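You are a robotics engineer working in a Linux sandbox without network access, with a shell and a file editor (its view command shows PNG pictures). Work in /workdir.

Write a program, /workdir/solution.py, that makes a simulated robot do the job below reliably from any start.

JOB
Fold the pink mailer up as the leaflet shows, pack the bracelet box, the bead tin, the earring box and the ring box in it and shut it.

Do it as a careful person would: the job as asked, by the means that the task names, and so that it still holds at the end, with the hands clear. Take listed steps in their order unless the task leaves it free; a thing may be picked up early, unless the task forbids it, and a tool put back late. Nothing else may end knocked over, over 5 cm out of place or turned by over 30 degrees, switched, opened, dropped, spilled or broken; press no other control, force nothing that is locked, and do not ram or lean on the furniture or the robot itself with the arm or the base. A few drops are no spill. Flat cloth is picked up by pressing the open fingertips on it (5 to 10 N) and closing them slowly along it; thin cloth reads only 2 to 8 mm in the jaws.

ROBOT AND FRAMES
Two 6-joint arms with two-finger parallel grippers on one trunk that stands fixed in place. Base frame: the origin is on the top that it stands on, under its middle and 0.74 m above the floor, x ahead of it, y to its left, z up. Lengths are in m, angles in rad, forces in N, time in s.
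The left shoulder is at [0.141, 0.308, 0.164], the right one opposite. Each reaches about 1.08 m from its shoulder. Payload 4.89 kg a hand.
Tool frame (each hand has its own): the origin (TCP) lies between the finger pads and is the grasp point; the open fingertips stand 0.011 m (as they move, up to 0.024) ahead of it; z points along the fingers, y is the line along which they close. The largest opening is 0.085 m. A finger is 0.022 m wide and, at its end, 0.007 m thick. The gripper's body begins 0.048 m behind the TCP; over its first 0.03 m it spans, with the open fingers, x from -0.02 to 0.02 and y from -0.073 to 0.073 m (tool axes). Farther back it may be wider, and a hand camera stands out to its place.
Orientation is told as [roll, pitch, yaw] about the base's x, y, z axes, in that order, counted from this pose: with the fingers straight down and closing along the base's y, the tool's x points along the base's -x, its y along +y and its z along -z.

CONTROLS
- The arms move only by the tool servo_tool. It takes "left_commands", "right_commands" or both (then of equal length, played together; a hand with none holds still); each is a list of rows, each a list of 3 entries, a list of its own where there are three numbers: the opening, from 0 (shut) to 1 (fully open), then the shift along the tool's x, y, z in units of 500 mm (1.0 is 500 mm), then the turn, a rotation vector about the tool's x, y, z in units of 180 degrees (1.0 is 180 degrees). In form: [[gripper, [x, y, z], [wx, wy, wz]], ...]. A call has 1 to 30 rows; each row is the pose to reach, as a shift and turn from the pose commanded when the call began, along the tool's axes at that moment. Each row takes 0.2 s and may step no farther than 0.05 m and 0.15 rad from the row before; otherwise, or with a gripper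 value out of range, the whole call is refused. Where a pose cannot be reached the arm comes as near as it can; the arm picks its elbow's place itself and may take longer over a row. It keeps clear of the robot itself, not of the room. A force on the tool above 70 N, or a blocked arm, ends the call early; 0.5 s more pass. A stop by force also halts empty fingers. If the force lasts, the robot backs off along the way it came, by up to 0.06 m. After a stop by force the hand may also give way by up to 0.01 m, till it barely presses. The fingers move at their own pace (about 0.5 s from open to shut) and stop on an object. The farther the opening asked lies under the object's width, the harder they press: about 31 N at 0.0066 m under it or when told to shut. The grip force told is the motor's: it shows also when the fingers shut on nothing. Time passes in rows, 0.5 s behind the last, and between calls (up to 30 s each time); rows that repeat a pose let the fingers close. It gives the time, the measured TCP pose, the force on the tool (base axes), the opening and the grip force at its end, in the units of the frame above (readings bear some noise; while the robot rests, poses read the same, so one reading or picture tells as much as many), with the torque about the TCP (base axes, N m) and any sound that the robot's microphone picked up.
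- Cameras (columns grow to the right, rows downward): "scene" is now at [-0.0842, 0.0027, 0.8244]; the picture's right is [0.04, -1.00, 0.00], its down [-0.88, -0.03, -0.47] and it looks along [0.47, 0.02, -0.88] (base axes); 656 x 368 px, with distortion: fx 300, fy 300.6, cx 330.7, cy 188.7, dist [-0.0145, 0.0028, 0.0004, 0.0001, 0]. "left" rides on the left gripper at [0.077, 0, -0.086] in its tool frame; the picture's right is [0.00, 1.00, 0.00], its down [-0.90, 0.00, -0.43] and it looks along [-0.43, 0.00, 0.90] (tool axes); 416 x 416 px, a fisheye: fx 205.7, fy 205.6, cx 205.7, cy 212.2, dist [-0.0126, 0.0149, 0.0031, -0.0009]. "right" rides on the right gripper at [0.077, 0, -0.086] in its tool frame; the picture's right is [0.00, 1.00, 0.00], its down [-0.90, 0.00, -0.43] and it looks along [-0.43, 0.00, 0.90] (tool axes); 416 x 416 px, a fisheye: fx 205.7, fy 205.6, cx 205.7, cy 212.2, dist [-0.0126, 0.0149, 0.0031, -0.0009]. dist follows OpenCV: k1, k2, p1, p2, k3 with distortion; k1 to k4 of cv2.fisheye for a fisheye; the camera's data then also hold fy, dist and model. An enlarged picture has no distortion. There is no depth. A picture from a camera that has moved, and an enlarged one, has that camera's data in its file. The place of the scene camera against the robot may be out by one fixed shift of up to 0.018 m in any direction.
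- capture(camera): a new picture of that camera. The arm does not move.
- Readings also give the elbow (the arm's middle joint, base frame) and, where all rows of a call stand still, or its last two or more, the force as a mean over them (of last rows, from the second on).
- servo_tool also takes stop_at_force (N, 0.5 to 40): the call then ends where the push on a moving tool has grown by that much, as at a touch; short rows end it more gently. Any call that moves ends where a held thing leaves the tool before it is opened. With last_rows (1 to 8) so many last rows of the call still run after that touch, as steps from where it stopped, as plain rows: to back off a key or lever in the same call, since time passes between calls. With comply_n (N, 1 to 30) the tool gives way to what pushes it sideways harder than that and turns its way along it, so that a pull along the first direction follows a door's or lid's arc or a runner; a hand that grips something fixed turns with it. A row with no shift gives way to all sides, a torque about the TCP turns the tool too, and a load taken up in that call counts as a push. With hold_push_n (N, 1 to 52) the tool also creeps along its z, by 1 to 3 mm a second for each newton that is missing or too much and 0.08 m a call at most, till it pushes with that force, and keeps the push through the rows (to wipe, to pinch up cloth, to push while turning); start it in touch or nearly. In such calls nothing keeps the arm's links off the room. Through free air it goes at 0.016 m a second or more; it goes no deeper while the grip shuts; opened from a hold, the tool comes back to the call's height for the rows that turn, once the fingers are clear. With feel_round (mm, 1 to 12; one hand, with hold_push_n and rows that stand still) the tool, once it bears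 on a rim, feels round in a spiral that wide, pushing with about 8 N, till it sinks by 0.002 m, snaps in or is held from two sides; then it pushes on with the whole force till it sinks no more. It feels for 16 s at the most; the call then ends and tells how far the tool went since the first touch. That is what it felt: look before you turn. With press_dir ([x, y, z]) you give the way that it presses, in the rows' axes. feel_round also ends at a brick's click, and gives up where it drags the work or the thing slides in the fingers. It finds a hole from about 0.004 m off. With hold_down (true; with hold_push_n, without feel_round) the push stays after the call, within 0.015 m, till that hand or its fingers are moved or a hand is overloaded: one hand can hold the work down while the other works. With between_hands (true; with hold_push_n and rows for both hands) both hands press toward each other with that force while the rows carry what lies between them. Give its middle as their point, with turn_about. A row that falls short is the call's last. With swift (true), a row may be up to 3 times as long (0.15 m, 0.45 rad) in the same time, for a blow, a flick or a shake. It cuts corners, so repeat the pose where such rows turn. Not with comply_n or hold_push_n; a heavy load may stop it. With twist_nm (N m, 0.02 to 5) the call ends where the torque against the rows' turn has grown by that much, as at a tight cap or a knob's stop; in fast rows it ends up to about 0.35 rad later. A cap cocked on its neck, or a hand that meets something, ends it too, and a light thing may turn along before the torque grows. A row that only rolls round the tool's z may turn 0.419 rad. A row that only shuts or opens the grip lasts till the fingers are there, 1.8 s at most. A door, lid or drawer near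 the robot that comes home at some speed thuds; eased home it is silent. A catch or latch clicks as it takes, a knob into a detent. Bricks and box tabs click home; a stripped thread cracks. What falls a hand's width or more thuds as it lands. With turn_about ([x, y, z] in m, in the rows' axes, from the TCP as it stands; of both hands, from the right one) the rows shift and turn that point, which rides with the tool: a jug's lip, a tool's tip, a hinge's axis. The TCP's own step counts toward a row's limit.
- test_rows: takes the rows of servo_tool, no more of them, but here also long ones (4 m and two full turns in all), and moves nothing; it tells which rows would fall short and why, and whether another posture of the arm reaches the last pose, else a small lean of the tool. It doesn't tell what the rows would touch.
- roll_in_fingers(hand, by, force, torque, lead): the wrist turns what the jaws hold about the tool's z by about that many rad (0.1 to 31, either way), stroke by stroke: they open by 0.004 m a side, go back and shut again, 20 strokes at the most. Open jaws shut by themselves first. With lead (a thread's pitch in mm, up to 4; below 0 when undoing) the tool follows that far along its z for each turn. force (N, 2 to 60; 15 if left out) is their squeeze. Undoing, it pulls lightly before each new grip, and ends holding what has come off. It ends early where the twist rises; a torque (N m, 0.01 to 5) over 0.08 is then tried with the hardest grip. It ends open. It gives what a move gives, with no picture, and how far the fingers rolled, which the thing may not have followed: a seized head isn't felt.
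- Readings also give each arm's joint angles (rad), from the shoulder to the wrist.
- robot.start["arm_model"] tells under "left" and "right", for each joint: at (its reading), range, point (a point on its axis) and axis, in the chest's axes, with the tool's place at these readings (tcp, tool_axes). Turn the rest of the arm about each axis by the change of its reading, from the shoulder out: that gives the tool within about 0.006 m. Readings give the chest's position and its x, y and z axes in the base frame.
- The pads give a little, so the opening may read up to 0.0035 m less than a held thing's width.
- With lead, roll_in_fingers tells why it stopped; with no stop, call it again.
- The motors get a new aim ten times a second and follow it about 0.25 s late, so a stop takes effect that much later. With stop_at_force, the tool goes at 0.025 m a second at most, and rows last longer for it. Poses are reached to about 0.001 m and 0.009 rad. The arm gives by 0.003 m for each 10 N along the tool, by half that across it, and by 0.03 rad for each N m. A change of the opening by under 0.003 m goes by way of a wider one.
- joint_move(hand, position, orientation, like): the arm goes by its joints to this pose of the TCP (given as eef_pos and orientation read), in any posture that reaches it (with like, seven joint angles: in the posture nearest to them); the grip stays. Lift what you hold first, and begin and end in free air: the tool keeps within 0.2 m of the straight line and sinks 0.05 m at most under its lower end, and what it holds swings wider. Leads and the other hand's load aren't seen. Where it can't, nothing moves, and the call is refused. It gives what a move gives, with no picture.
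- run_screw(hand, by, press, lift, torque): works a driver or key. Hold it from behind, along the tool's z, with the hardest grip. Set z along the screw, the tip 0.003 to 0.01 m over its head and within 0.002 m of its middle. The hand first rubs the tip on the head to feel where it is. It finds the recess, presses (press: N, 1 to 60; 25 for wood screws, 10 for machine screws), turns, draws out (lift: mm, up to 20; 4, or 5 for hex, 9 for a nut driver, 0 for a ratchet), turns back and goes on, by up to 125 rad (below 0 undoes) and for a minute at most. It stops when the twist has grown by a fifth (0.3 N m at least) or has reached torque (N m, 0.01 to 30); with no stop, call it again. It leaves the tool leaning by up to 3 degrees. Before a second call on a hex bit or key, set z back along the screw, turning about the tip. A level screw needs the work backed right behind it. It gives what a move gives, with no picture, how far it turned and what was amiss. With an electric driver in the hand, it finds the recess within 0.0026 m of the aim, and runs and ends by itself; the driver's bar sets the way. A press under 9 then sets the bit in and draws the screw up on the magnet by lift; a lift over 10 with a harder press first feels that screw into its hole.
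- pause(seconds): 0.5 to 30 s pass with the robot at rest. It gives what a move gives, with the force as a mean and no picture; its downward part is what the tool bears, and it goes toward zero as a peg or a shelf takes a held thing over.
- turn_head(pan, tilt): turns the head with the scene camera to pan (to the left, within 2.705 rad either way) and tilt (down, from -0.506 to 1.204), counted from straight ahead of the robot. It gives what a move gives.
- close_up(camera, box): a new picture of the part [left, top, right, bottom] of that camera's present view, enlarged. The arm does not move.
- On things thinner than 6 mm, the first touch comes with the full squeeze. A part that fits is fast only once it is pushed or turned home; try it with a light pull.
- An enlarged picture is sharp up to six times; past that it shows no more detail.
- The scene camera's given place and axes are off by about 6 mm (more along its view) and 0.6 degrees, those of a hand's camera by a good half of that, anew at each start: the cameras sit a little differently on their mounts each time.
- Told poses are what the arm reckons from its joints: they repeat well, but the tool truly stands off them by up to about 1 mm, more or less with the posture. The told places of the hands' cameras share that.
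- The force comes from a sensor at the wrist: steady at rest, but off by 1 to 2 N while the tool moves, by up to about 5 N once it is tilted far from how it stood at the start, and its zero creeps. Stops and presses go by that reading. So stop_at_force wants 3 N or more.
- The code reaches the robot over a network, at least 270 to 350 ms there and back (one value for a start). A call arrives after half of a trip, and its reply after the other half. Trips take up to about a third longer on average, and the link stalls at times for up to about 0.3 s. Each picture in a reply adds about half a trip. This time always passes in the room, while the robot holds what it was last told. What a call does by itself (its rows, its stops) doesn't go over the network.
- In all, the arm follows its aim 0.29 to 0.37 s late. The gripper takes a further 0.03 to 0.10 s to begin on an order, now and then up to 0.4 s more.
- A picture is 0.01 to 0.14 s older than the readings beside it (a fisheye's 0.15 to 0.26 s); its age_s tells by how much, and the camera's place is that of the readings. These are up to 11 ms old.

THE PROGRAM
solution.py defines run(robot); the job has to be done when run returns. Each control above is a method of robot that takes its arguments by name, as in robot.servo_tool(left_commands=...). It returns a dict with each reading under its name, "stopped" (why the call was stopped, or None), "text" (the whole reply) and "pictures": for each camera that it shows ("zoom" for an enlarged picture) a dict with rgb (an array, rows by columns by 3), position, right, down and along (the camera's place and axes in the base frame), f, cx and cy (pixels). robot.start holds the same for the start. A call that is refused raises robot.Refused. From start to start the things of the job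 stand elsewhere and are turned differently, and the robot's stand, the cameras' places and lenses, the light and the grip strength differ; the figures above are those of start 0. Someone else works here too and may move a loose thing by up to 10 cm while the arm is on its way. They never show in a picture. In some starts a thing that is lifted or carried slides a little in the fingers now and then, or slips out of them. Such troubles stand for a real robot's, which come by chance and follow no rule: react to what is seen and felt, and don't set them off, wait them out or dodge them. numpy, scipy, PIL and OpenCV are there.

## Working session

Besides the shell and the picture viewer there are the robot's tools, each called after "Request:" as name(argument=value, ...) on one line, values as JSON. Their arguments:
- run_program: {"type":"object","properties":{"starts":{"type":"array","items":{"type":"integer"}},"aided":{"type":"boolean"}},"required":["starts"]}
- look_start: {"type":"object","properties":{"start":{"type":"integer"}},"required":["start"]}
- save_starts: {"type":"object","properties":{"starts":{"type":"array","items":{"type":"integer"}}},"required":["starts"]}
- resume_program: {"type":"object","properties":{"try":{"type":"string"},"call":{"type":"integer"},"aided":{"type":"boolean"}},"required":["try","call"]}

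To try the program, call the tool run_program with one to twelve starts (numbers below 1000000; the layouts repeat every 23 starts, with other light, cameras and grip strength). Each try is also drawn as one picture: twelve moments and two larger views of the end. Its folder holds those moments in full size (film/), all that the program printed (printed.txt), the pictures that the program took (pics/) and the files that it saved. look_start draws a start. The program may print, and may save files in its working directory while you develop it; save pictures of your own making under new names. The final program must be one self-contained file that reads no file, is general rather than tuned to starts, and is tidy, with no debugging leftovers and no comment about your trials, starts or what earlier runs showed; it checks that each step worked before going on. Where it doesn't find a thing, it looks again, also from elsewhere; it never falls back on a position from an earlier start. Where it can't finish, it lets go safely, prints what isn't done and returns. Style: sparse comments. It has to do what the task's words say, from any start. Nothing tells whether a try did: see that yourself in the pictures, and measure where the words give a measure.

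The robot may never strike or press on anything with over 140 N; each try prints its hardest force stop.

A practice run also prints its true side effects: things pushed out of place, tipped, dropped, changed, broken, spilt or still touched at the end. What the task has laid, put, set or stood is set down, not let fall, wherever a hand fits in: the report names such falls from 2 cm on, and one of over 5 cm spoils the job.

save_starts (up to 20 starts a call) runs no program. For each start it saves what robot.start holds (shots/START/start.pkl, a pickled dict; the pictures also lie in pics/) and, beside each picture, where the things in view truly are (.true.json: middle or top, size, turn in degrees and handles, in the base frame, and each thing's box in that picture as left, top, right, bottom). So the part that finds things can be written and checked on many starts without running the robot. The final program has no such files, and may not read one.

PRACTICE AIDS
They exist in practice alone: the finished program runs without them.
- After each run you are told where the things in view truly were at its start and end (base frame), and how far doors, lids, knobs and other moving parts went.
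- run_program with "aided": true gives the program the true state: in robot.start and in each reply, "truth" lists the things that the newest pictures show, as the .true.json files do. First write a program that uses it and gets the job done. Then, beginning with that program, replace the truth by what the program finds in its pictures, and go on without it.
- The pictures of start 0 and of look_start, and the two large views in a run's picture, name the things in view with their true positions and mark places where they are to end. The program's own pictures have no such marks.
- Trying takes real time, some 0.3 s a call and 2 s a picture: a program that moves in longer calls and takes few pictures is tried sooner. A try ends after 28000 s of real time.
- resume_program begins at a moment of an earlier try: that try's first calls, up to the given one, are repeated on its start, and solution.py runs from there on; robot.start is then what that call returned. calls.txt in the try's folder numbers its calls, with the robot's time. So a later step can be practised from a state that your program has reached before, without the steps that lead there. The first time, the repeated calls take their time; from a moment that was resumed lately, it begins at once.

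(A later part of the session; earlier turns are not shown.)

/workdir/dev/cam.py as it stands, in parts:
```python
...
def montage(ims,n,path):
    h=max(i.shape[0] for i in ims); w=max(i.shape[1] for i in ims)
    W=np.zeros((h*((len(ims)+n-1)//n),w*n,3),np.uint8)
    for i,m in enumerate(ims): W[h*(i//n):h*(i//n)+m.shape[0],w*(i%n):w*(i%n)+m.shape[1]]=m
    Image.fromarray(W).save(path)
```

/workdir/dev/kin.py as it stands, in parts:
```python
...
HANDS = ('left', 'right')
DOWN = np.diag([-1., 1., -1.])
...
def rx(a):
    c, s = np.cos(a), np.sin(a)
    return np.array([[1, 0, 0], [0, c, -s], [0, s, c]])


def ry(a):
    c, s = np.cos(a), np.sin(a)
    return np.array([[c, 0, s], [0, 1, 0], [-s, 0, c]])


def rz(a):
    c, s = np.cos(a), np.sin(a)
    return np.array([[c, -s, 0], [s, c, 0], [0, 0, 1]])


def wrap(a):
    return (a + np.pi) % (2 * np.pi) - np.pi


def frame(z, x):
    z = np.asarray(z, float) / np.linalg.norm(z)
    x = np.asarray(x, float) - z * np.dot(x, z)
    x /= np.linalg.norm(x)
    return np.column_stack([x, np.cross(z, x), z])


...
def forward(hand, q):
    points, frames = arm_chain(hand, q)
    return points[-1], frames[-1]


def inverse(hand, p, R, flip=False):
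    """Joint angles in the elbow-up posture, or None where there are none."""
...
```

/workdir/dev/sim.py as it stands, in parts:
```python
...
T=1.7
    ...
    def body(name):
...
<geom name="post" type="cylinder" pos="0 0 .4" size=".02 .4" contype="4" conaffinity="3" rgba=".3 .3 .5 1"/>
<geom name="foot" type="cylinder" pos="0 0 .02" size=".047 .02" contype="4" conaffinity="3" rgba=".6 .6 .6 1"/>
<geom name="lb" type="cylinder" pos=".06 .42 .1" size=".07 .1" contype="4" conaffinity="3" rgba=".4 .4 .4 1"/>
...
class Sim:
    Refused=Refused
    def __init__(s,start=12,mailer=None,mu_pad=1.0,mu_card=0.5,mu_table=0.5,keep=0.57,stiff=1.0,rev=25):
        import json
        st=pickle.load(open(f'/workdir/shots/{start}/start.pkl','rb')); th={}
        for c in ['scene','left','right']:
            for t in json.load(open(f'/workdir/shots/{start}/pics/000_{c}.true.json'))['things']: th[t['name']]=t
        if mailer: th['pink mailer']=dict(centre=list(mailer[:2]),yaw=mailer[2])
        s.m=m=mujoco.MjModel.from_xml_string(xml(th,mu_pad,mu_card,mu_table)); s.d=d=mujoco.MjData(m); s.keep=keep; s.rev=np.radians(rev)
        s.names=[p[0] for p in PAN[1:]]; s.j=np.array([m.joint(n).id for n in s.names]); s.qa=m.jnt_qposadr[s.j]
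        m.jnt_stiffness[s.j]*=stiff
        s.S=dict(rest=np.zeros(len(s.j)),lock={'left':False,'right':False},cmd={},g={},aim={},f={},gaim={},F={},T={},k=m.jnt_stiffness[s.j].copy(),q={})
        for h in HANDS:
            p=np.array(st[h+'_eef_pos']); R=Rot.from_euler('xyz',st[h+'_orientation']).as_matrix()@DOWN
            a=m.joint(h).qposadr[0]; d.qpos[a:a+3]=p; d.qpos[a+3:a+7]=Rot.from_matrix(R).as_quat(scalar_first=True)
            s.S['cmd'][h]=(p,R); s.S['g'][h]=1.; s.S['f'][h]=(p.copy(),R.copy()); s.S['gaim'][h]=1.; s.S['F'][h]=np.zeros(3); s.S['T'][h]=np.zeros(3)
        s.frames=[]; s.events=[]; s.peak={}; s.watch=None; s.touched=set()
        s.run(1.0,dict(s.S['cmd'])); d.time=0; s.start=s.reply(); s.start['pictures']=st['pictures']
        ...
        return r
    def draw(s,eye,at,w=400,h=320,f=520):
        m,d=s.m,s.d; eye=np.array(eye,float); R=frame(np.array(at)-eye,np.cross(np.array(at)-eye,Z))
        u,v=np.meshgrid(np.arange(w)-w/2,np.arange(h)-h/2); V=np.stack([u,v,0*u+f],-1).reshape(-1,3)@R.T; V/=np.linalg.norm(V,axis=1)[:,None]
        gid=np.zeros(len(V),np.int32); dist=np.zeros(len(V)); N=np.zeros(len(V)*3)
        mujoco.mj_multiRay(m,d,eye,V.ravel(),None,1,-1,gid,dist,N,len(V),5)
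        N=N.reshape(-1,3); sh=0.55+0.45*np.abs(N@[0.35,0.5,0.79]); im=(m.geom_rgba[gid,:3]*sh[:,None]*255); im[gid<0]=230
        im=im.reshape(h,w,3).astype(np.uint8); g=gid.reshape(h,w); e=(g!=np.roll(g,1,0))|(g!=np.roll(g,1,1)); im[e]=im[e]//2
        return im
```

View /workdir/m1.png

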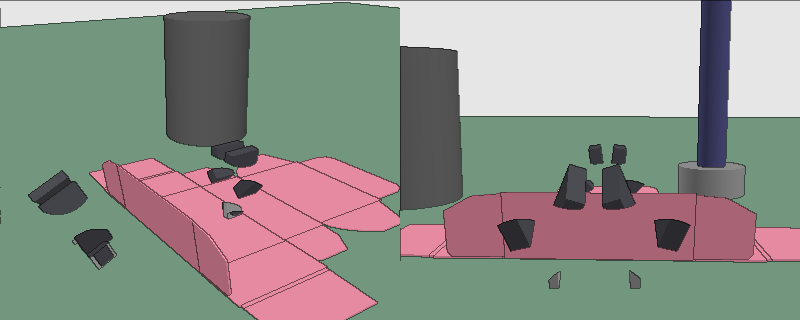

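```bash
cd /workdir; python3 - <<'E'
s=open('dev/sim.py').read()
i=s.index("    def draw(")
s=s[:i]+'''    def solids(s):
        from scipy.spatial import ConvexHull
        m=s.m; out=[]
        for g in range(m.ngeom):
            t=m.geom_type[g]; z=m.geom_size[g]
            if t==0: continue
            if t==6: V=np.array([[a,b,c] for a in (-1,1) for b in (-1,1) for c in (-1,1)])*z
            elif t==7: k=m.geom_dataid[g]; V=m.mesh_vert[m.mesh_vertadr[k]:m.mesh_vertadr[k]+m.mesh_vertnum[k]].astype(float)
            else: V=np.array([[z[0]*np.cos(a),z[0]*np.sin(a),c*z[1]] for a in np.arange(12)*np.pi/6 for c in (-1,1)])
            H=ConvexHull(V); F={}
            for e,sx in zip(H.equations,H.simplices): F.setdefault(tuple(np.round(e[:3],2)+0.),set()).update(sx)
            out.append((g,V,[(np.array(n),list(v)) for n,v in F.items()]))
        return out
    def draw(s,eye,at,w=400,h=320,f=560,text=''):
        if not hasattr(s,'sol'): s.sol=s.solids()
        m,d=s.m,s.d; eye=np.array(eye,float); R=frame(np.array(at)-eye,np.cross(np.array(at)-eye,Z))
        im=np.zeros((h,w,3),np.uint8); im[:]=(170,200,180); zb=np.full((h,w),9.); ids=np.full((h,w),-1); k=0
        for g,V,F in s.sol:
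            G=d.geom_xmat[g].reshape(3,3); C=(V@G.T+d.geom_xpos[g]-eye)@R
            if C[:,2].min()<0.12: continue
            uv=C[:,:2]/C[:,2:]*f+[w/2,h/2]
            for n,idx in F:
                nw=G@n; nc=nw@R; dd=nc@C[idx].mean(0); k+=1
                if dd>=0: continue
                P=cv2.convexHull(np.round(uv[idx]).astype(np.int32)); x,y,a,b=cv2.boundingRect(P); x0,y0,x1,y1=max(x,0),max(y,0),min(x+a,w),min(y+b,h)
                if x0>=x1 or y0>=y1: continue
                M=np.zeros((y1-y0,x1-x0),np.uint8); cv2.fillConvexPoly(M,P-[x0,y0],1)
                u,v=np.meshgrid((np.arange(x0,x1)-w/2)/f,(np.arange(y0,y1)-h/2)/f); z=np.clip(dd/(nc[0]*u+nc[1]*v+nc[2]-1e-9),C[idx,2].min(),C[idx,2].max())
                ok=(M>0)&(z<zb[y0:y1,x0:x1]); zb[y0:y1,x0:x1][ok]=z[ok]; ids[y0:y1,x0:x1][ok]=g
                col=m.geom_rgba[g,:3]+(0.25 if m.geom_rgba[g,0]<0.35 else 0)
                im[y0:y1,x0:x1][ok]=np.clip(col*255*(0.55+0.45*abs(nw@[0.35,0.5,0.79])),0,255)
        e=(ids!=np.roll(ids,1,0))|(ids!=np.roll(ids,1,1)); im[e]=im[e]//2
        cv2.putText(im,text,(3,14),0,0.45,(0,0,0),1)
        return im
    def view(s,eye=(0.4,-0.35,0.35),text='',at=(0,0,0.08),**k):
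        b=s.d.body('base'); R=b.xmat.reshape(3,3); R=rz(np.arctan2(R[1,0],R[0,0])); c=b.xpos*[1,1,0]
        return s.draw(c+R@eye,c+R@at,text=text,**k)
'''
s=s.replace('pos="0 0 .02" size=".047 .02"','pos="0 0 .03" size=".047 .015"')
s=s.replace("def __init__(s,start=12,mailer=None,","def __init__(s,start=12,mailer=None,free=False,").replace("        s.names=[p[0]","        if free:\n            for n in ('post','foot','lb','rb'): m.geom(n).pos[2]=-2\n        s.names=[p[0]")
open('dev/sim.py','w').write(s)
E
cat > dev/bot1.py <<'E'
import time, json
LOG=open('log.txt','w')
def log(*a): print(*a,file=LOG,flush=True)
np.set_printoptions(precision=1,suppress=True,linewidth=200)
RESUME=None
def reach(w): return (24-56.83+np.sqrt(57.15**2-(w/2-6)**2))/1000
def D(a): return np.radians(a)
def turn(R): return np.linalg.norm(cv2.Rodrigues(R)[0])
class Bot:
    """waypoints: (tip mm, R, opening mm) in the mailer frame; None keeps"""
    def __init__(s,robot):
        s.r=robot; s.last=robot.start; s.cmd={}; s.grip={}; s.t0=time.time(); s.T={}; s.n=0; s.hook=None; s.states={}
        if RESUME: s.n=RESUME['n']
        if 'left_eef_pos' not in s.last: s.call('pause',seconds=0.5)
        for h in HANDS:
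            s.cmd[h]=s.pose(h); s.grip[h]=min(85,s.last[h+'_grip_width']*1000)
            if RESUME: s.cmd[h]=tuple(np.array(v) for v in RESUME['cmd'][h]); s.grip[h]=RESUME['grip'][h]
        s.note(s.last); s.fix()
    def call(s,name,**kw):
        r=getattr(s.r,name)(**kw); s.n+=1; s.note(r)
        if 'left_eef_pos' in r: s.last=r
        return r
    def note(s,r):
        s.seen={t['name']:t for t in r.get('truth',[])}; s.T.update(s.seen)
    def fix(s):
        m=s.T['pink mailer']; s.c=np.array(m['centre'][:2]+[0]); s.Rm=rz(np.radians(m['yaw']))
    def ang(s,n): return s.T['pink mailer '+n]['now']
    def tip(s,h):
        p,R=s.pose(h); return s.Rm.T@(p+reach(s.last[h+'_grip_width']*1000)*R[:,2]-s.c)*1000
    def show(s,tag=''):
        ab=lambda n:''.join(w[0] for w in n.split()[2:])
        m=s.T.get('pink mailer',{}); r=s.last
        log(s.n,tag,'t%.0f/%.0f'%(r['clock'],time.time()-s.t0),np.round(s.Rm.T@(m['centre']-s.c)*1000).astype(int),'%.0f'%np.degrees(wrap(D(m['yaw'])-np.arctan2(s.Rm[1,0],s.Rm[0,0]))),m.get('tilt') or '',' '.join('%s=%.0f'%(ab(n),t['now']) for n,t in sorted(s.seen.items()) if 'now' in t and abs(t['now'])>2.5),
            '|',*['%s%s F%s'%(h[0],np.round(s.tip(h)).astype(int),np.round(s.Rm.T@r[h+'_wrist_force'],1)) for h in s.moved])
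        for l in r['text'].split('\n'):
            if not any(l.startswith(k) for k in ('clock','left_','right_','chest','head','left joints','right joints','stops so')): log('    >',l[:170])
        s.states[s.n]=dict(n=s.n,cmd={h:[v.tolist() for v in s.cmd[h]] for h in HANDS},grip=dict(s.grip)); json.dump(s.states,open('states.json','w'))
        if s.hook: s.hook(tag)
    moved=HANDS
    def pose(s,h):
        return np.array(s.last[h+'_eef_pos']), Rot.from_euler('xyz',s.last[h+'_orientation']).as_matrix()@DOWN
    def path(s,h,wps,step,dturn):
        p,R=s.cmd[h]; g=s.grip[h]; p=p+reach(g)*R[:,2]; out=[]
        for w in wps:
            w=tuple(w)+(None,)*(3-len(w))
            q=p if w[0] is None else s.c+s.Rm@np.asarray(w[0],float)/1000; Q=R if w[1] is None else s.Rm@w[1]; g2=g if w[2] is None else w[2]
            rv=Rot.from_matrix(R.T@Q).as_rotvec(); ang=np.linalg.norm(rv); at=lambda u:R@Rot.from_rotvec(rv*u).as_matrix()
            qa,qb=inverse(h,p-reach(g)*R[:,2],R),inverse(h,q-reach(g2)*Q[:,2],Q)
            if ang>1.0 and qa is not None and qb is not None:
                at=lambda u:forward(h,qa+(qb-qa)*u)[1]; Rs=[at(u) for u in np.linspace(0,1,41)]
                ang=40*max(turn(a.T@b) for a,b in zip(Rs,Rs[1:]))
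            n=max(1,int(np.ceil(max(np.linalg.norm(q-p)*1000/step,ang/dturn,abs(g2-g)/min(30,1.5*step))-1e-6)))
            for i in range(1,n+1):
                Ri=at(i/n); gi=g+(g2-g)*i/n; out.append((p+(q-p)*i/n-reach(gi)*Ri[:,2],Ri,gi))
            p,R,g=q,Q,g2
        return out
    def rows(s,h,P):
        p,R=s.cmd[h]
        return [[float(np.clip(g/85,0,1)),(R.T@(q-p)/0.5).tolist(),(Rot.from_matrix(R.T@Q).as_rotvec()/np.pi).tolist()] for q,Q,g in P]
    def go(s,tag='',left=None,right=None,step=40,dturn=0.14,**kw):
        P={h:s.path(h,w,step,dturn) for h,w in (('left',left),('right',right)) if w}; s.moved=list(P)
        n=max(len(v) for v in P.values())
        for h in P: P[h]+= [P[h][-1]]*(n-len(P[h]))
        i=0
        while i<n:
            k=min(30,n-i)
            for h in P:
                for j in range(k):
                    if turn(s.cmd[h][1].T@P[h][i+j][1])>2.6: k=j; break
            r=s.call('servo_tool',**{h+'_commands':s.rows(h,P[h][i:i+k]) for h in P},**kw)
            bad=r['stopped'] or 'out of reach' in r['text']
            for h in P: q,Q,g=P[h][i+k-1]; s.grip[h]=g; s.cmd[h]=(q,Q)
            for h in HANDS:
                if r['stopped'] or (bad and h in P): s.cmd[h]=s.pose(h)
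            i+=k
            if bad: break
        s.show(tag)
        if 'out of reach' in r['text'] or (r['stopped'] and 'stop_at_force' not in kw): raise SystemExit
        return r
    def wait(s,t,tag='wait'): s.call('pause',seconds=t); s.show(tag)
    def snap(s,cam): s.call('capture',camera=cam)
E
cat > dev/ops.py <<'E'
def tool(cam,lean=0,to=0):
    """camera toward azimuth cam; body leaning by lean toward azimuth to (degrees)"""
    return rz(D(to))@ry(D(lean))@rz(D(cam-to))@frame([0,0,-1],[1,0,0])
def mirror(wps,sx,sy=1):
    S=np.diag([sx,sy,1.]); T=np.diag([1.,sx*sy,1])
    return [(None if w[0] is None else S@np.array(w[0],float),None if len(w)<2 or w[1] is None else S@w[1]@T,w[2] if len(w)>2 else None) for w in wps]
def spin(wps,az):
    return [(None if w[0] is None else rz(D(az))@np.array(w[0],float),None if len(w)<2 or w[1] is None else rz(D(az))@w[1],w[2] if len(w)>2 else None) for w in wps]
def face(u,v,z,roll=0,yaw=0,tilt=0,w=51):
    """pose by the point of the fingers' -x faces; the panel reaches out along +x"""
    R=ry(D(tilt))@rz(D(yaw))@rx(D(roll))@tool(0)
    return (np.array([u,v,z])+11*R[:,0],R,w)
def edge_lift(hinge,edge,z0=0,v=0,d=1.2,upto=45):
    s=lambda a:30*np.sin(D(a)); E=edge; L=edge-hinge
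    f=lambda u,z,*a:face(u,v,z0+z,*a)
    W=[f(E+4,.3,0,3),f(E+s(3)-d,.3,0,3),(None,),f(E+s(3)-d-.1,.3+s(3),3,3),f(E+s(3)-d-.3,.3+s(6),6,3),(None,),f(E-d-.2,.3+s(6),6,0),f(E+s(3)-d-.3,.3+s(6),6,-3),(None,)]
    for a,t in ((10,3),(15,9),(20,15),(25,21),(30,25),(35,25),(40,25),(45,25)):
        if a>upto: break
        a=np.arcsin(62*np.sin(D(a))/L); r=L-d
        W.append(f(hinge+r*np.cos(a)+s(3)-6*np.sin(D(t)),r*np.sin(a)-6*np.cos(D(t)),0,-3,t))
    return W
E
cat > dev/t1.py <<'E'
def front(b,W='left',H='right'):
    b.go('above',**{H:[((-25,40,120),tool(90),0),((-25,40,6),)],W:spin([face(128,10,150),face(128,10,3)],-90)})
    b.go('press',**{H:[((-25,40,-3),)]*2},step=3)
    b.go('lift',**{W:spin(edge_lift(56,117.7,v=10),-90)},step=10)
    b.go('over',**{W:spin([face(75,10,35,0,0,25),face(40,10,33,0,0,25),face(20,10,25,0,0,25)],-90)},step=10)
    b.go('off',**{W:spin([face(50,10,60,0,0,25),face(110,10,100,0,0,25)],-90)},step=25)
def ear(b,W='left',sx=1,sy=-1):
    R=tool(0,45,0)
    b.go('to ear',**{W:mirror([((125,105,90),R,0),((118,95,14),)],sx,sy)})
    b.go('ear1',**{W:mirror([((112,60,14),),((100,25,14),)],sx,sy)},step=12)
    b.go('ear2',**{W:mirror([((75,22,14),),((55,25,14),)],sx,sy)},step=12)
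    b.go('off',**{W:mirror([((120,22,20),),((170,0,90),)],sx,sy)},step=25)
def side(b,W='left',sx=1):
    b.go('to side',**{W:mirror([face(226,0,60),face(226,0,3)],sx)})
    b.go('lift',**{W:mirror(edge_lift(85.8,214.5,d=1.8),sx)},step=10)
    b.go('raise',**{W:mirror([face(150,0,40,0,0,25),face(95,0,40,0,0,25)],sx)},step=12)
    b.go('off',**{W:mirror([face(190,0,50,0,0,25)],sx)})
def jaw(xb,zb,w,lean,y=0):
    """pose by the inner finger's pad tip"""
    R=tool(-90,lean,0); return (np.array([xb,y,zb])+w/2*ry(D(lean))@X,R,w)
def roll(b,W='left',sx=1):
    b.go('to roll',**{W:mirror([jaw(215,75,50,25)],sx)})
    b.go('roll1',**{W:mirror([jaw(120,80,50,25),jaw(75,78,50,25)],sx)},step=15)
    b.go('roll2',**{W:mirror([jaw(50,72,42,25)],sx)},step=8)
    b.go('roll3',**{W:mirror([jaw(52,50,36,15)],sx)},step=8)
    b.go('roll4',**{W:mirror([jaw(62,35,25,5)],sx)},step=6)
    b.go('roll5',**{W:mirror([jaw(79,30,8,0),((83.3,0,30),None,0),(None,),(None,)],sx)},step=6)
    b.go('open',**{W:mirror([((83.3,0,30),None,25),((83.3,0,90),)],sx)},step=20)
def run(robot,hook=None):
    b=Bot(robot); b.hook=hook
    front(b); 
    b.go('shift',right=[((-25,40,10),),((-45,20,10),tool(180)),((-45,20,-3),),(None,)])
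    ear(b); side(b); roll(b)
E
cat > dev/lrun.py <<'E'
import sys,time; sys.path.insert(0,'/workdir/dev')
from sim import *; from cam import montage
def load(*fs):
    g={}; exec(''.join(open('/workdir/dev/'+f).read() for f in ('kin.py','bot1.py','ops.py')+fs),g); return g
def film(s,tags,eye=(0.4,-0.35,0.35),**k):
    ims=[]
    def hook(t):
        if tags is None or any(t.startswith(x) for x in tags): ims.append(s.view(eye,t,**k))
    return ims,hook
if __name__=='__main__':
    g=load(sys.argv[1]); s=Sim(12); ims,hook=film(s,sys.argv[2].split(','),(0.15,-0.5,0.3),at=(0.05,0,0.07))
    g['run'](s,hook); montage(ims,4,'/workdir/m1.png')
E
python3 dev/lrun.py t1.py over,ear,raise,roll; cat log.txt
```

```text
2 above t7/1 [0 0 1] 0   | l[  10 -139    3] F[0. 0. 0.] r[-25  40   6] F[0. 0. 0.]
3 press t9/1 [0 0 1] 0   | r[-25  40   2] F[-0.   0.  15.1]
4 lift t13/1 [0 0 1] 0  fw=46 | l[   9 -108   33] F[ 0.  -0.9 -0.5]
5 over t16/2 [0 2 1] 0  fw=143 lfe=-15 rfe=-15 | l[ 10 -31  22] F[ 0.2 -6.1  4.1]
6 off t17/2 [0 2 1] 0  fw=75 | l[  10 -120   95] F[ 0. -0. -0.]
7 shift t21/3 [0 1 1] 0  fw=75 | r[-45  20   2] F[ 0.2  0.2 15.2]
8 to ear t25/3 [0 1 1] 0  fw=75 | l[118 -95  14] F[ 0. -0. -0.]
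9 ear1 t27/3 [0 2 1] 0  fw=84 rfe=78 | l[100 -25  14] F[ 0.8 -0.5  0.2]
    > touch left back/right front ear, left heel/right front ear
10 ear2 t29/4 [0 2 1] 0  fw=73 rfe=142 | l[ 55 -25  14] F[1.  0.8 0.7]
    > touch left back/right front ear
11 off t31/4 [0 2 1] 0  fw=75 rfe=75 | l[170   0  90] F[ 0. -0. -0.]
12 to side t34/4 [0 2 1] 0  fw=75 rfe=75 | l[237   0   3] F[ 0. -0. -0.]
13 lift t38/5 [0 2 1] 0  fw=75 rfe=75 riw=7 row=13 rwt=7 | l[214  -1  33] F[ 0.2  0.  -0.1]
14 raise t41/5 [-2  2  1] 0  fw=76 rfe=89 riw=51 row=16 rwt=97 | l[105   0  36] F[1.6 0.2 1. ]
    > touch left inner/right inner wall
15 off t42/6 [-2  2  1] 0  fw=75 rfe=75 riw=27 row=10 rwt=67 | l[200   0  45] F[0. 0. 0.]
16 to roll t45/6 [-2  2  1] 0  fw=75 rfe=75 riw=27 row=10 rwt=67 | l[238   0  64] F[0. 0. 0.]
17 roll1 t48/6 [-2  2  1] 0  fw=75 rfe=75 riw=35 row=15 rwt=75 | l[98  0 67] F[ 0.2 -0.   0.1]
18 roll2 t50/7 [-2  2  1] 0  fw=77 rfe=114 riw=30 row=37 rwt=92 | l[71  0 67] F[ 5.9 -0.2 12.1]
19 roll3 t51/7 [-2  2  1] 0  fw=68 rfe=96 riw=51 row=21 rwt=94 | l[70  0 46] F[1.4 0.1 0.9]
20 roll4 t53/7 [-2  2  1] 0  fw=72 rfe=90 riw=56 row=15 rwt=98 | l[75  0 34] F[1.  0.  0.8]
21 roll5 t54/7 [-2  1  1] -0  fw=73 rfe=90 riw=58 row=12 rwt=98 | l[83  0 31] F[0.1 2.7 2.5]
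22 open t56/8 [-2  1  1] -0  fw=75 rfe=75 riw=28 row=14 rwt=67 | l[83  0 90] F[ 0. -0.  0.]
```

View /workdir/m1.png

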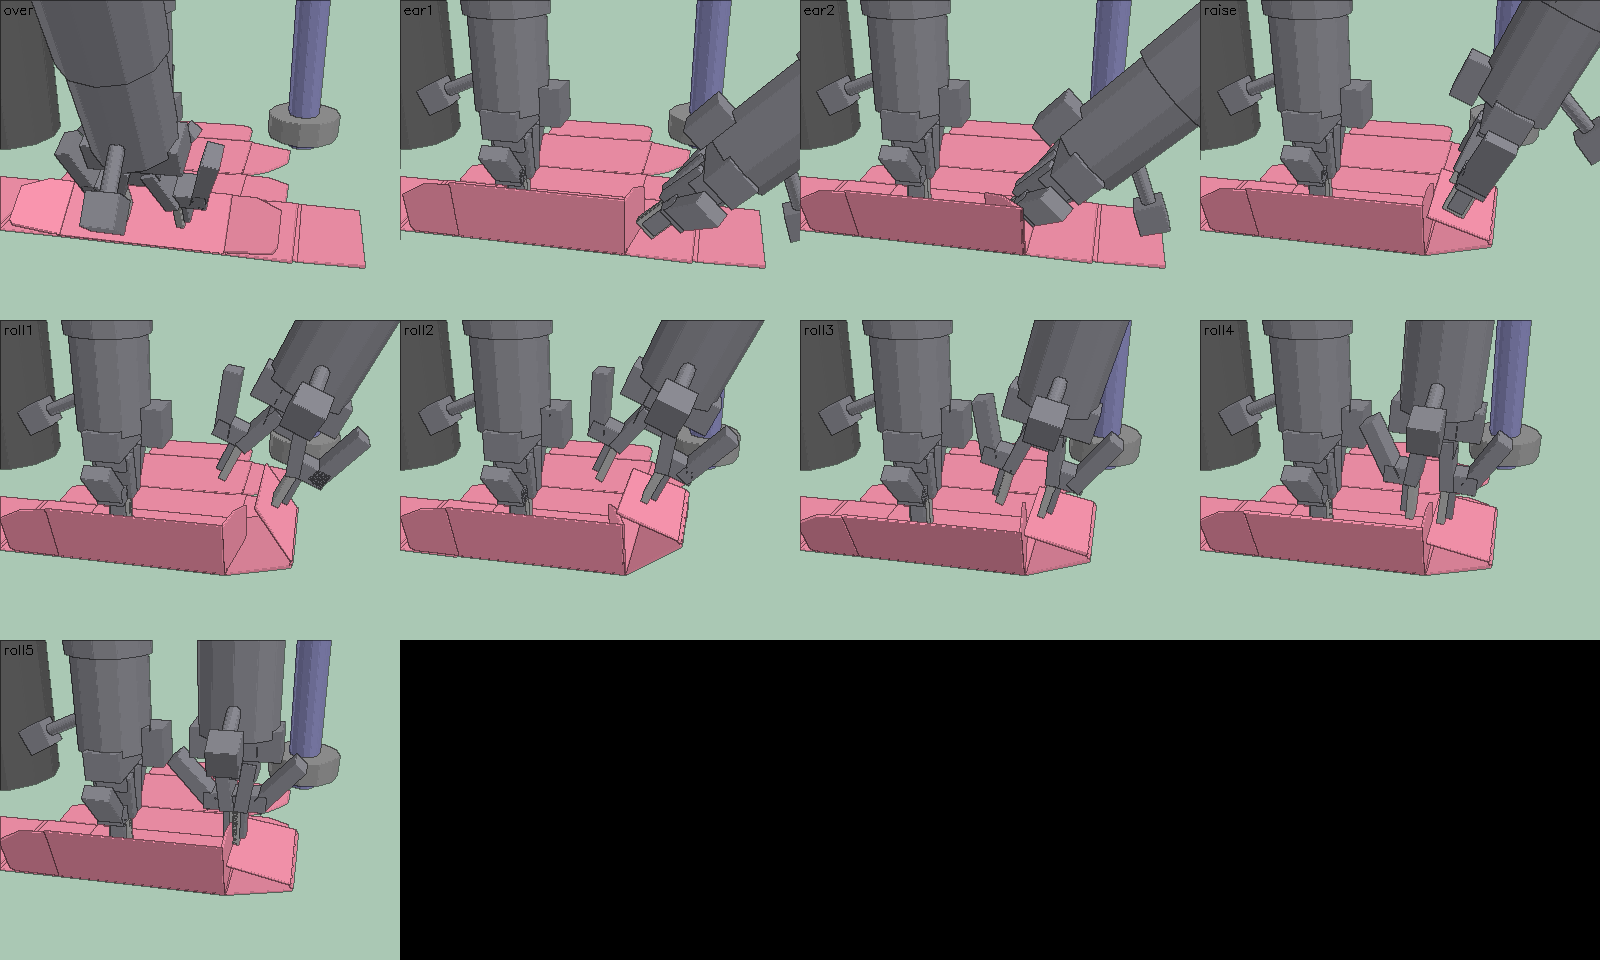

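```bash
cd /workdir && ls -la . dev runs
```

```text
.:
total 3784
drwxr-xr-x  7 agent agent    4096 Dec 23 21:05 .
drwxr-xr-x 22 root  root     4096 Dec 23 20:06 ..
drwxr-xr-x  2 agent agent    4096 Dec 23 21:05 dev
-rw-r--r--  1 agent agent    1847 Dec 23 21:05 log.txt
-rw-r--r--  1 agent agent  108761 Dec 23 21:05 m1.png
-rw-r--r--  1 agent agent 3704591 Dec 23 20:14 m2.png
drwxr-xr-x  2 agent agent    4096 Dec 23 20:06 pics
drwxr-xr-x 13 agent agent    4096 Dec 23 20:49 runs
drwxr-xr-x 25 agent agent    4096 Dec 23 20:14 shots
-rw-r--r--  1 agent agent    7718 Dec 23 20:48 solution.py
drwxr-xr-x  3 agent agent    4096 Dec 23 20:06 start0
-rw-r--r--  1 agent agent   10648 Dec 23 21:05 states.json

dev:
total 6524
drwxr-xr-x 2 agent agent    4096 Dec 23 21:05 .
drwxr-xr-x 7 agent agent    4096 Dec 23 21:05 ..
-rw-r--r-- 1 agent agent    2302 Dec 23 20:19 base0.py
-rw-r--r-- 1 agent agent    3982 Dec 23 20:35 bot0.py
-rw-r--r-- 1 agent agent    4755 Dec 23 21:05 bot1.py
-rw-r--r-- 1 agent agent    1740 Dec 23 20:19 cam.py
-rw-r--r-- 1 agent agent    1011 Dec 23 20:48 e.py
-rw-r--r-- 1 agent agent    1958 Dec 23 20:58 e12.py
-rw-r--r-- 1 agent agent    2725 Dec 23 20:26 kin.py
-rwxr-xr-x 1 agent agent      87 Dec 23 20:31 last.sh
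-rw-r--r-- 1 agent agent     592 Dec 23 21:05 lrun.py
-rw-r--r-- 1 agent agent    1382 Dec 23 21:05 ops.py
-rw-r--r-- 1 agent agent 6599396 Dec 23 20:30 ortho.npy
-rw-r--r-- 1 agent agent   16707 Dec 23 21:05 sim.py
-rw-r--r-- 1 agent agent    1979 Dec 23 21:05 t1.py

runs:
total 52
drwxr-xr-x 13 agent agent 4096 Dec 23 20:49 .
drwxr-xr-x  7 agent agent 4096 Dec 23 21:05 ..
drwxr-xr-x  4 agent agent 4096 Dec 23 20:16 003_start6
drwxr-xr-x  3 agent agent 4096 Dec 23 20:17 004_start2
drwxr-xr-x  4 agent agent 4096 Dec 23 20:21 005_start12
drwxr-xr-x  4 agent agent 4096 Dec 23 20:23 006_start12
drwxr-xr-x  4 agent agent 4096 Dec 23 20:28 007_start12
drwxr-xr-x  4 agent agent 4096 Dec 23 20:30 008_start2
drwxr-xr-x  4 agent agent 4096 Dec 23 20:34 009_start12
drwxr-xr-x  4 agent agent 4096 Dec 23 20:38 010_start12
drwxr-xr-x  4 agent agent 4096 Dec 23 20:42 011_start12
drwxr-xr-x  4 agent agent 4096 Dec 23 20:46 012_start12
drwxr-xr-x  4 agent agent 4096 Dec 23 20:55 013_start12
```

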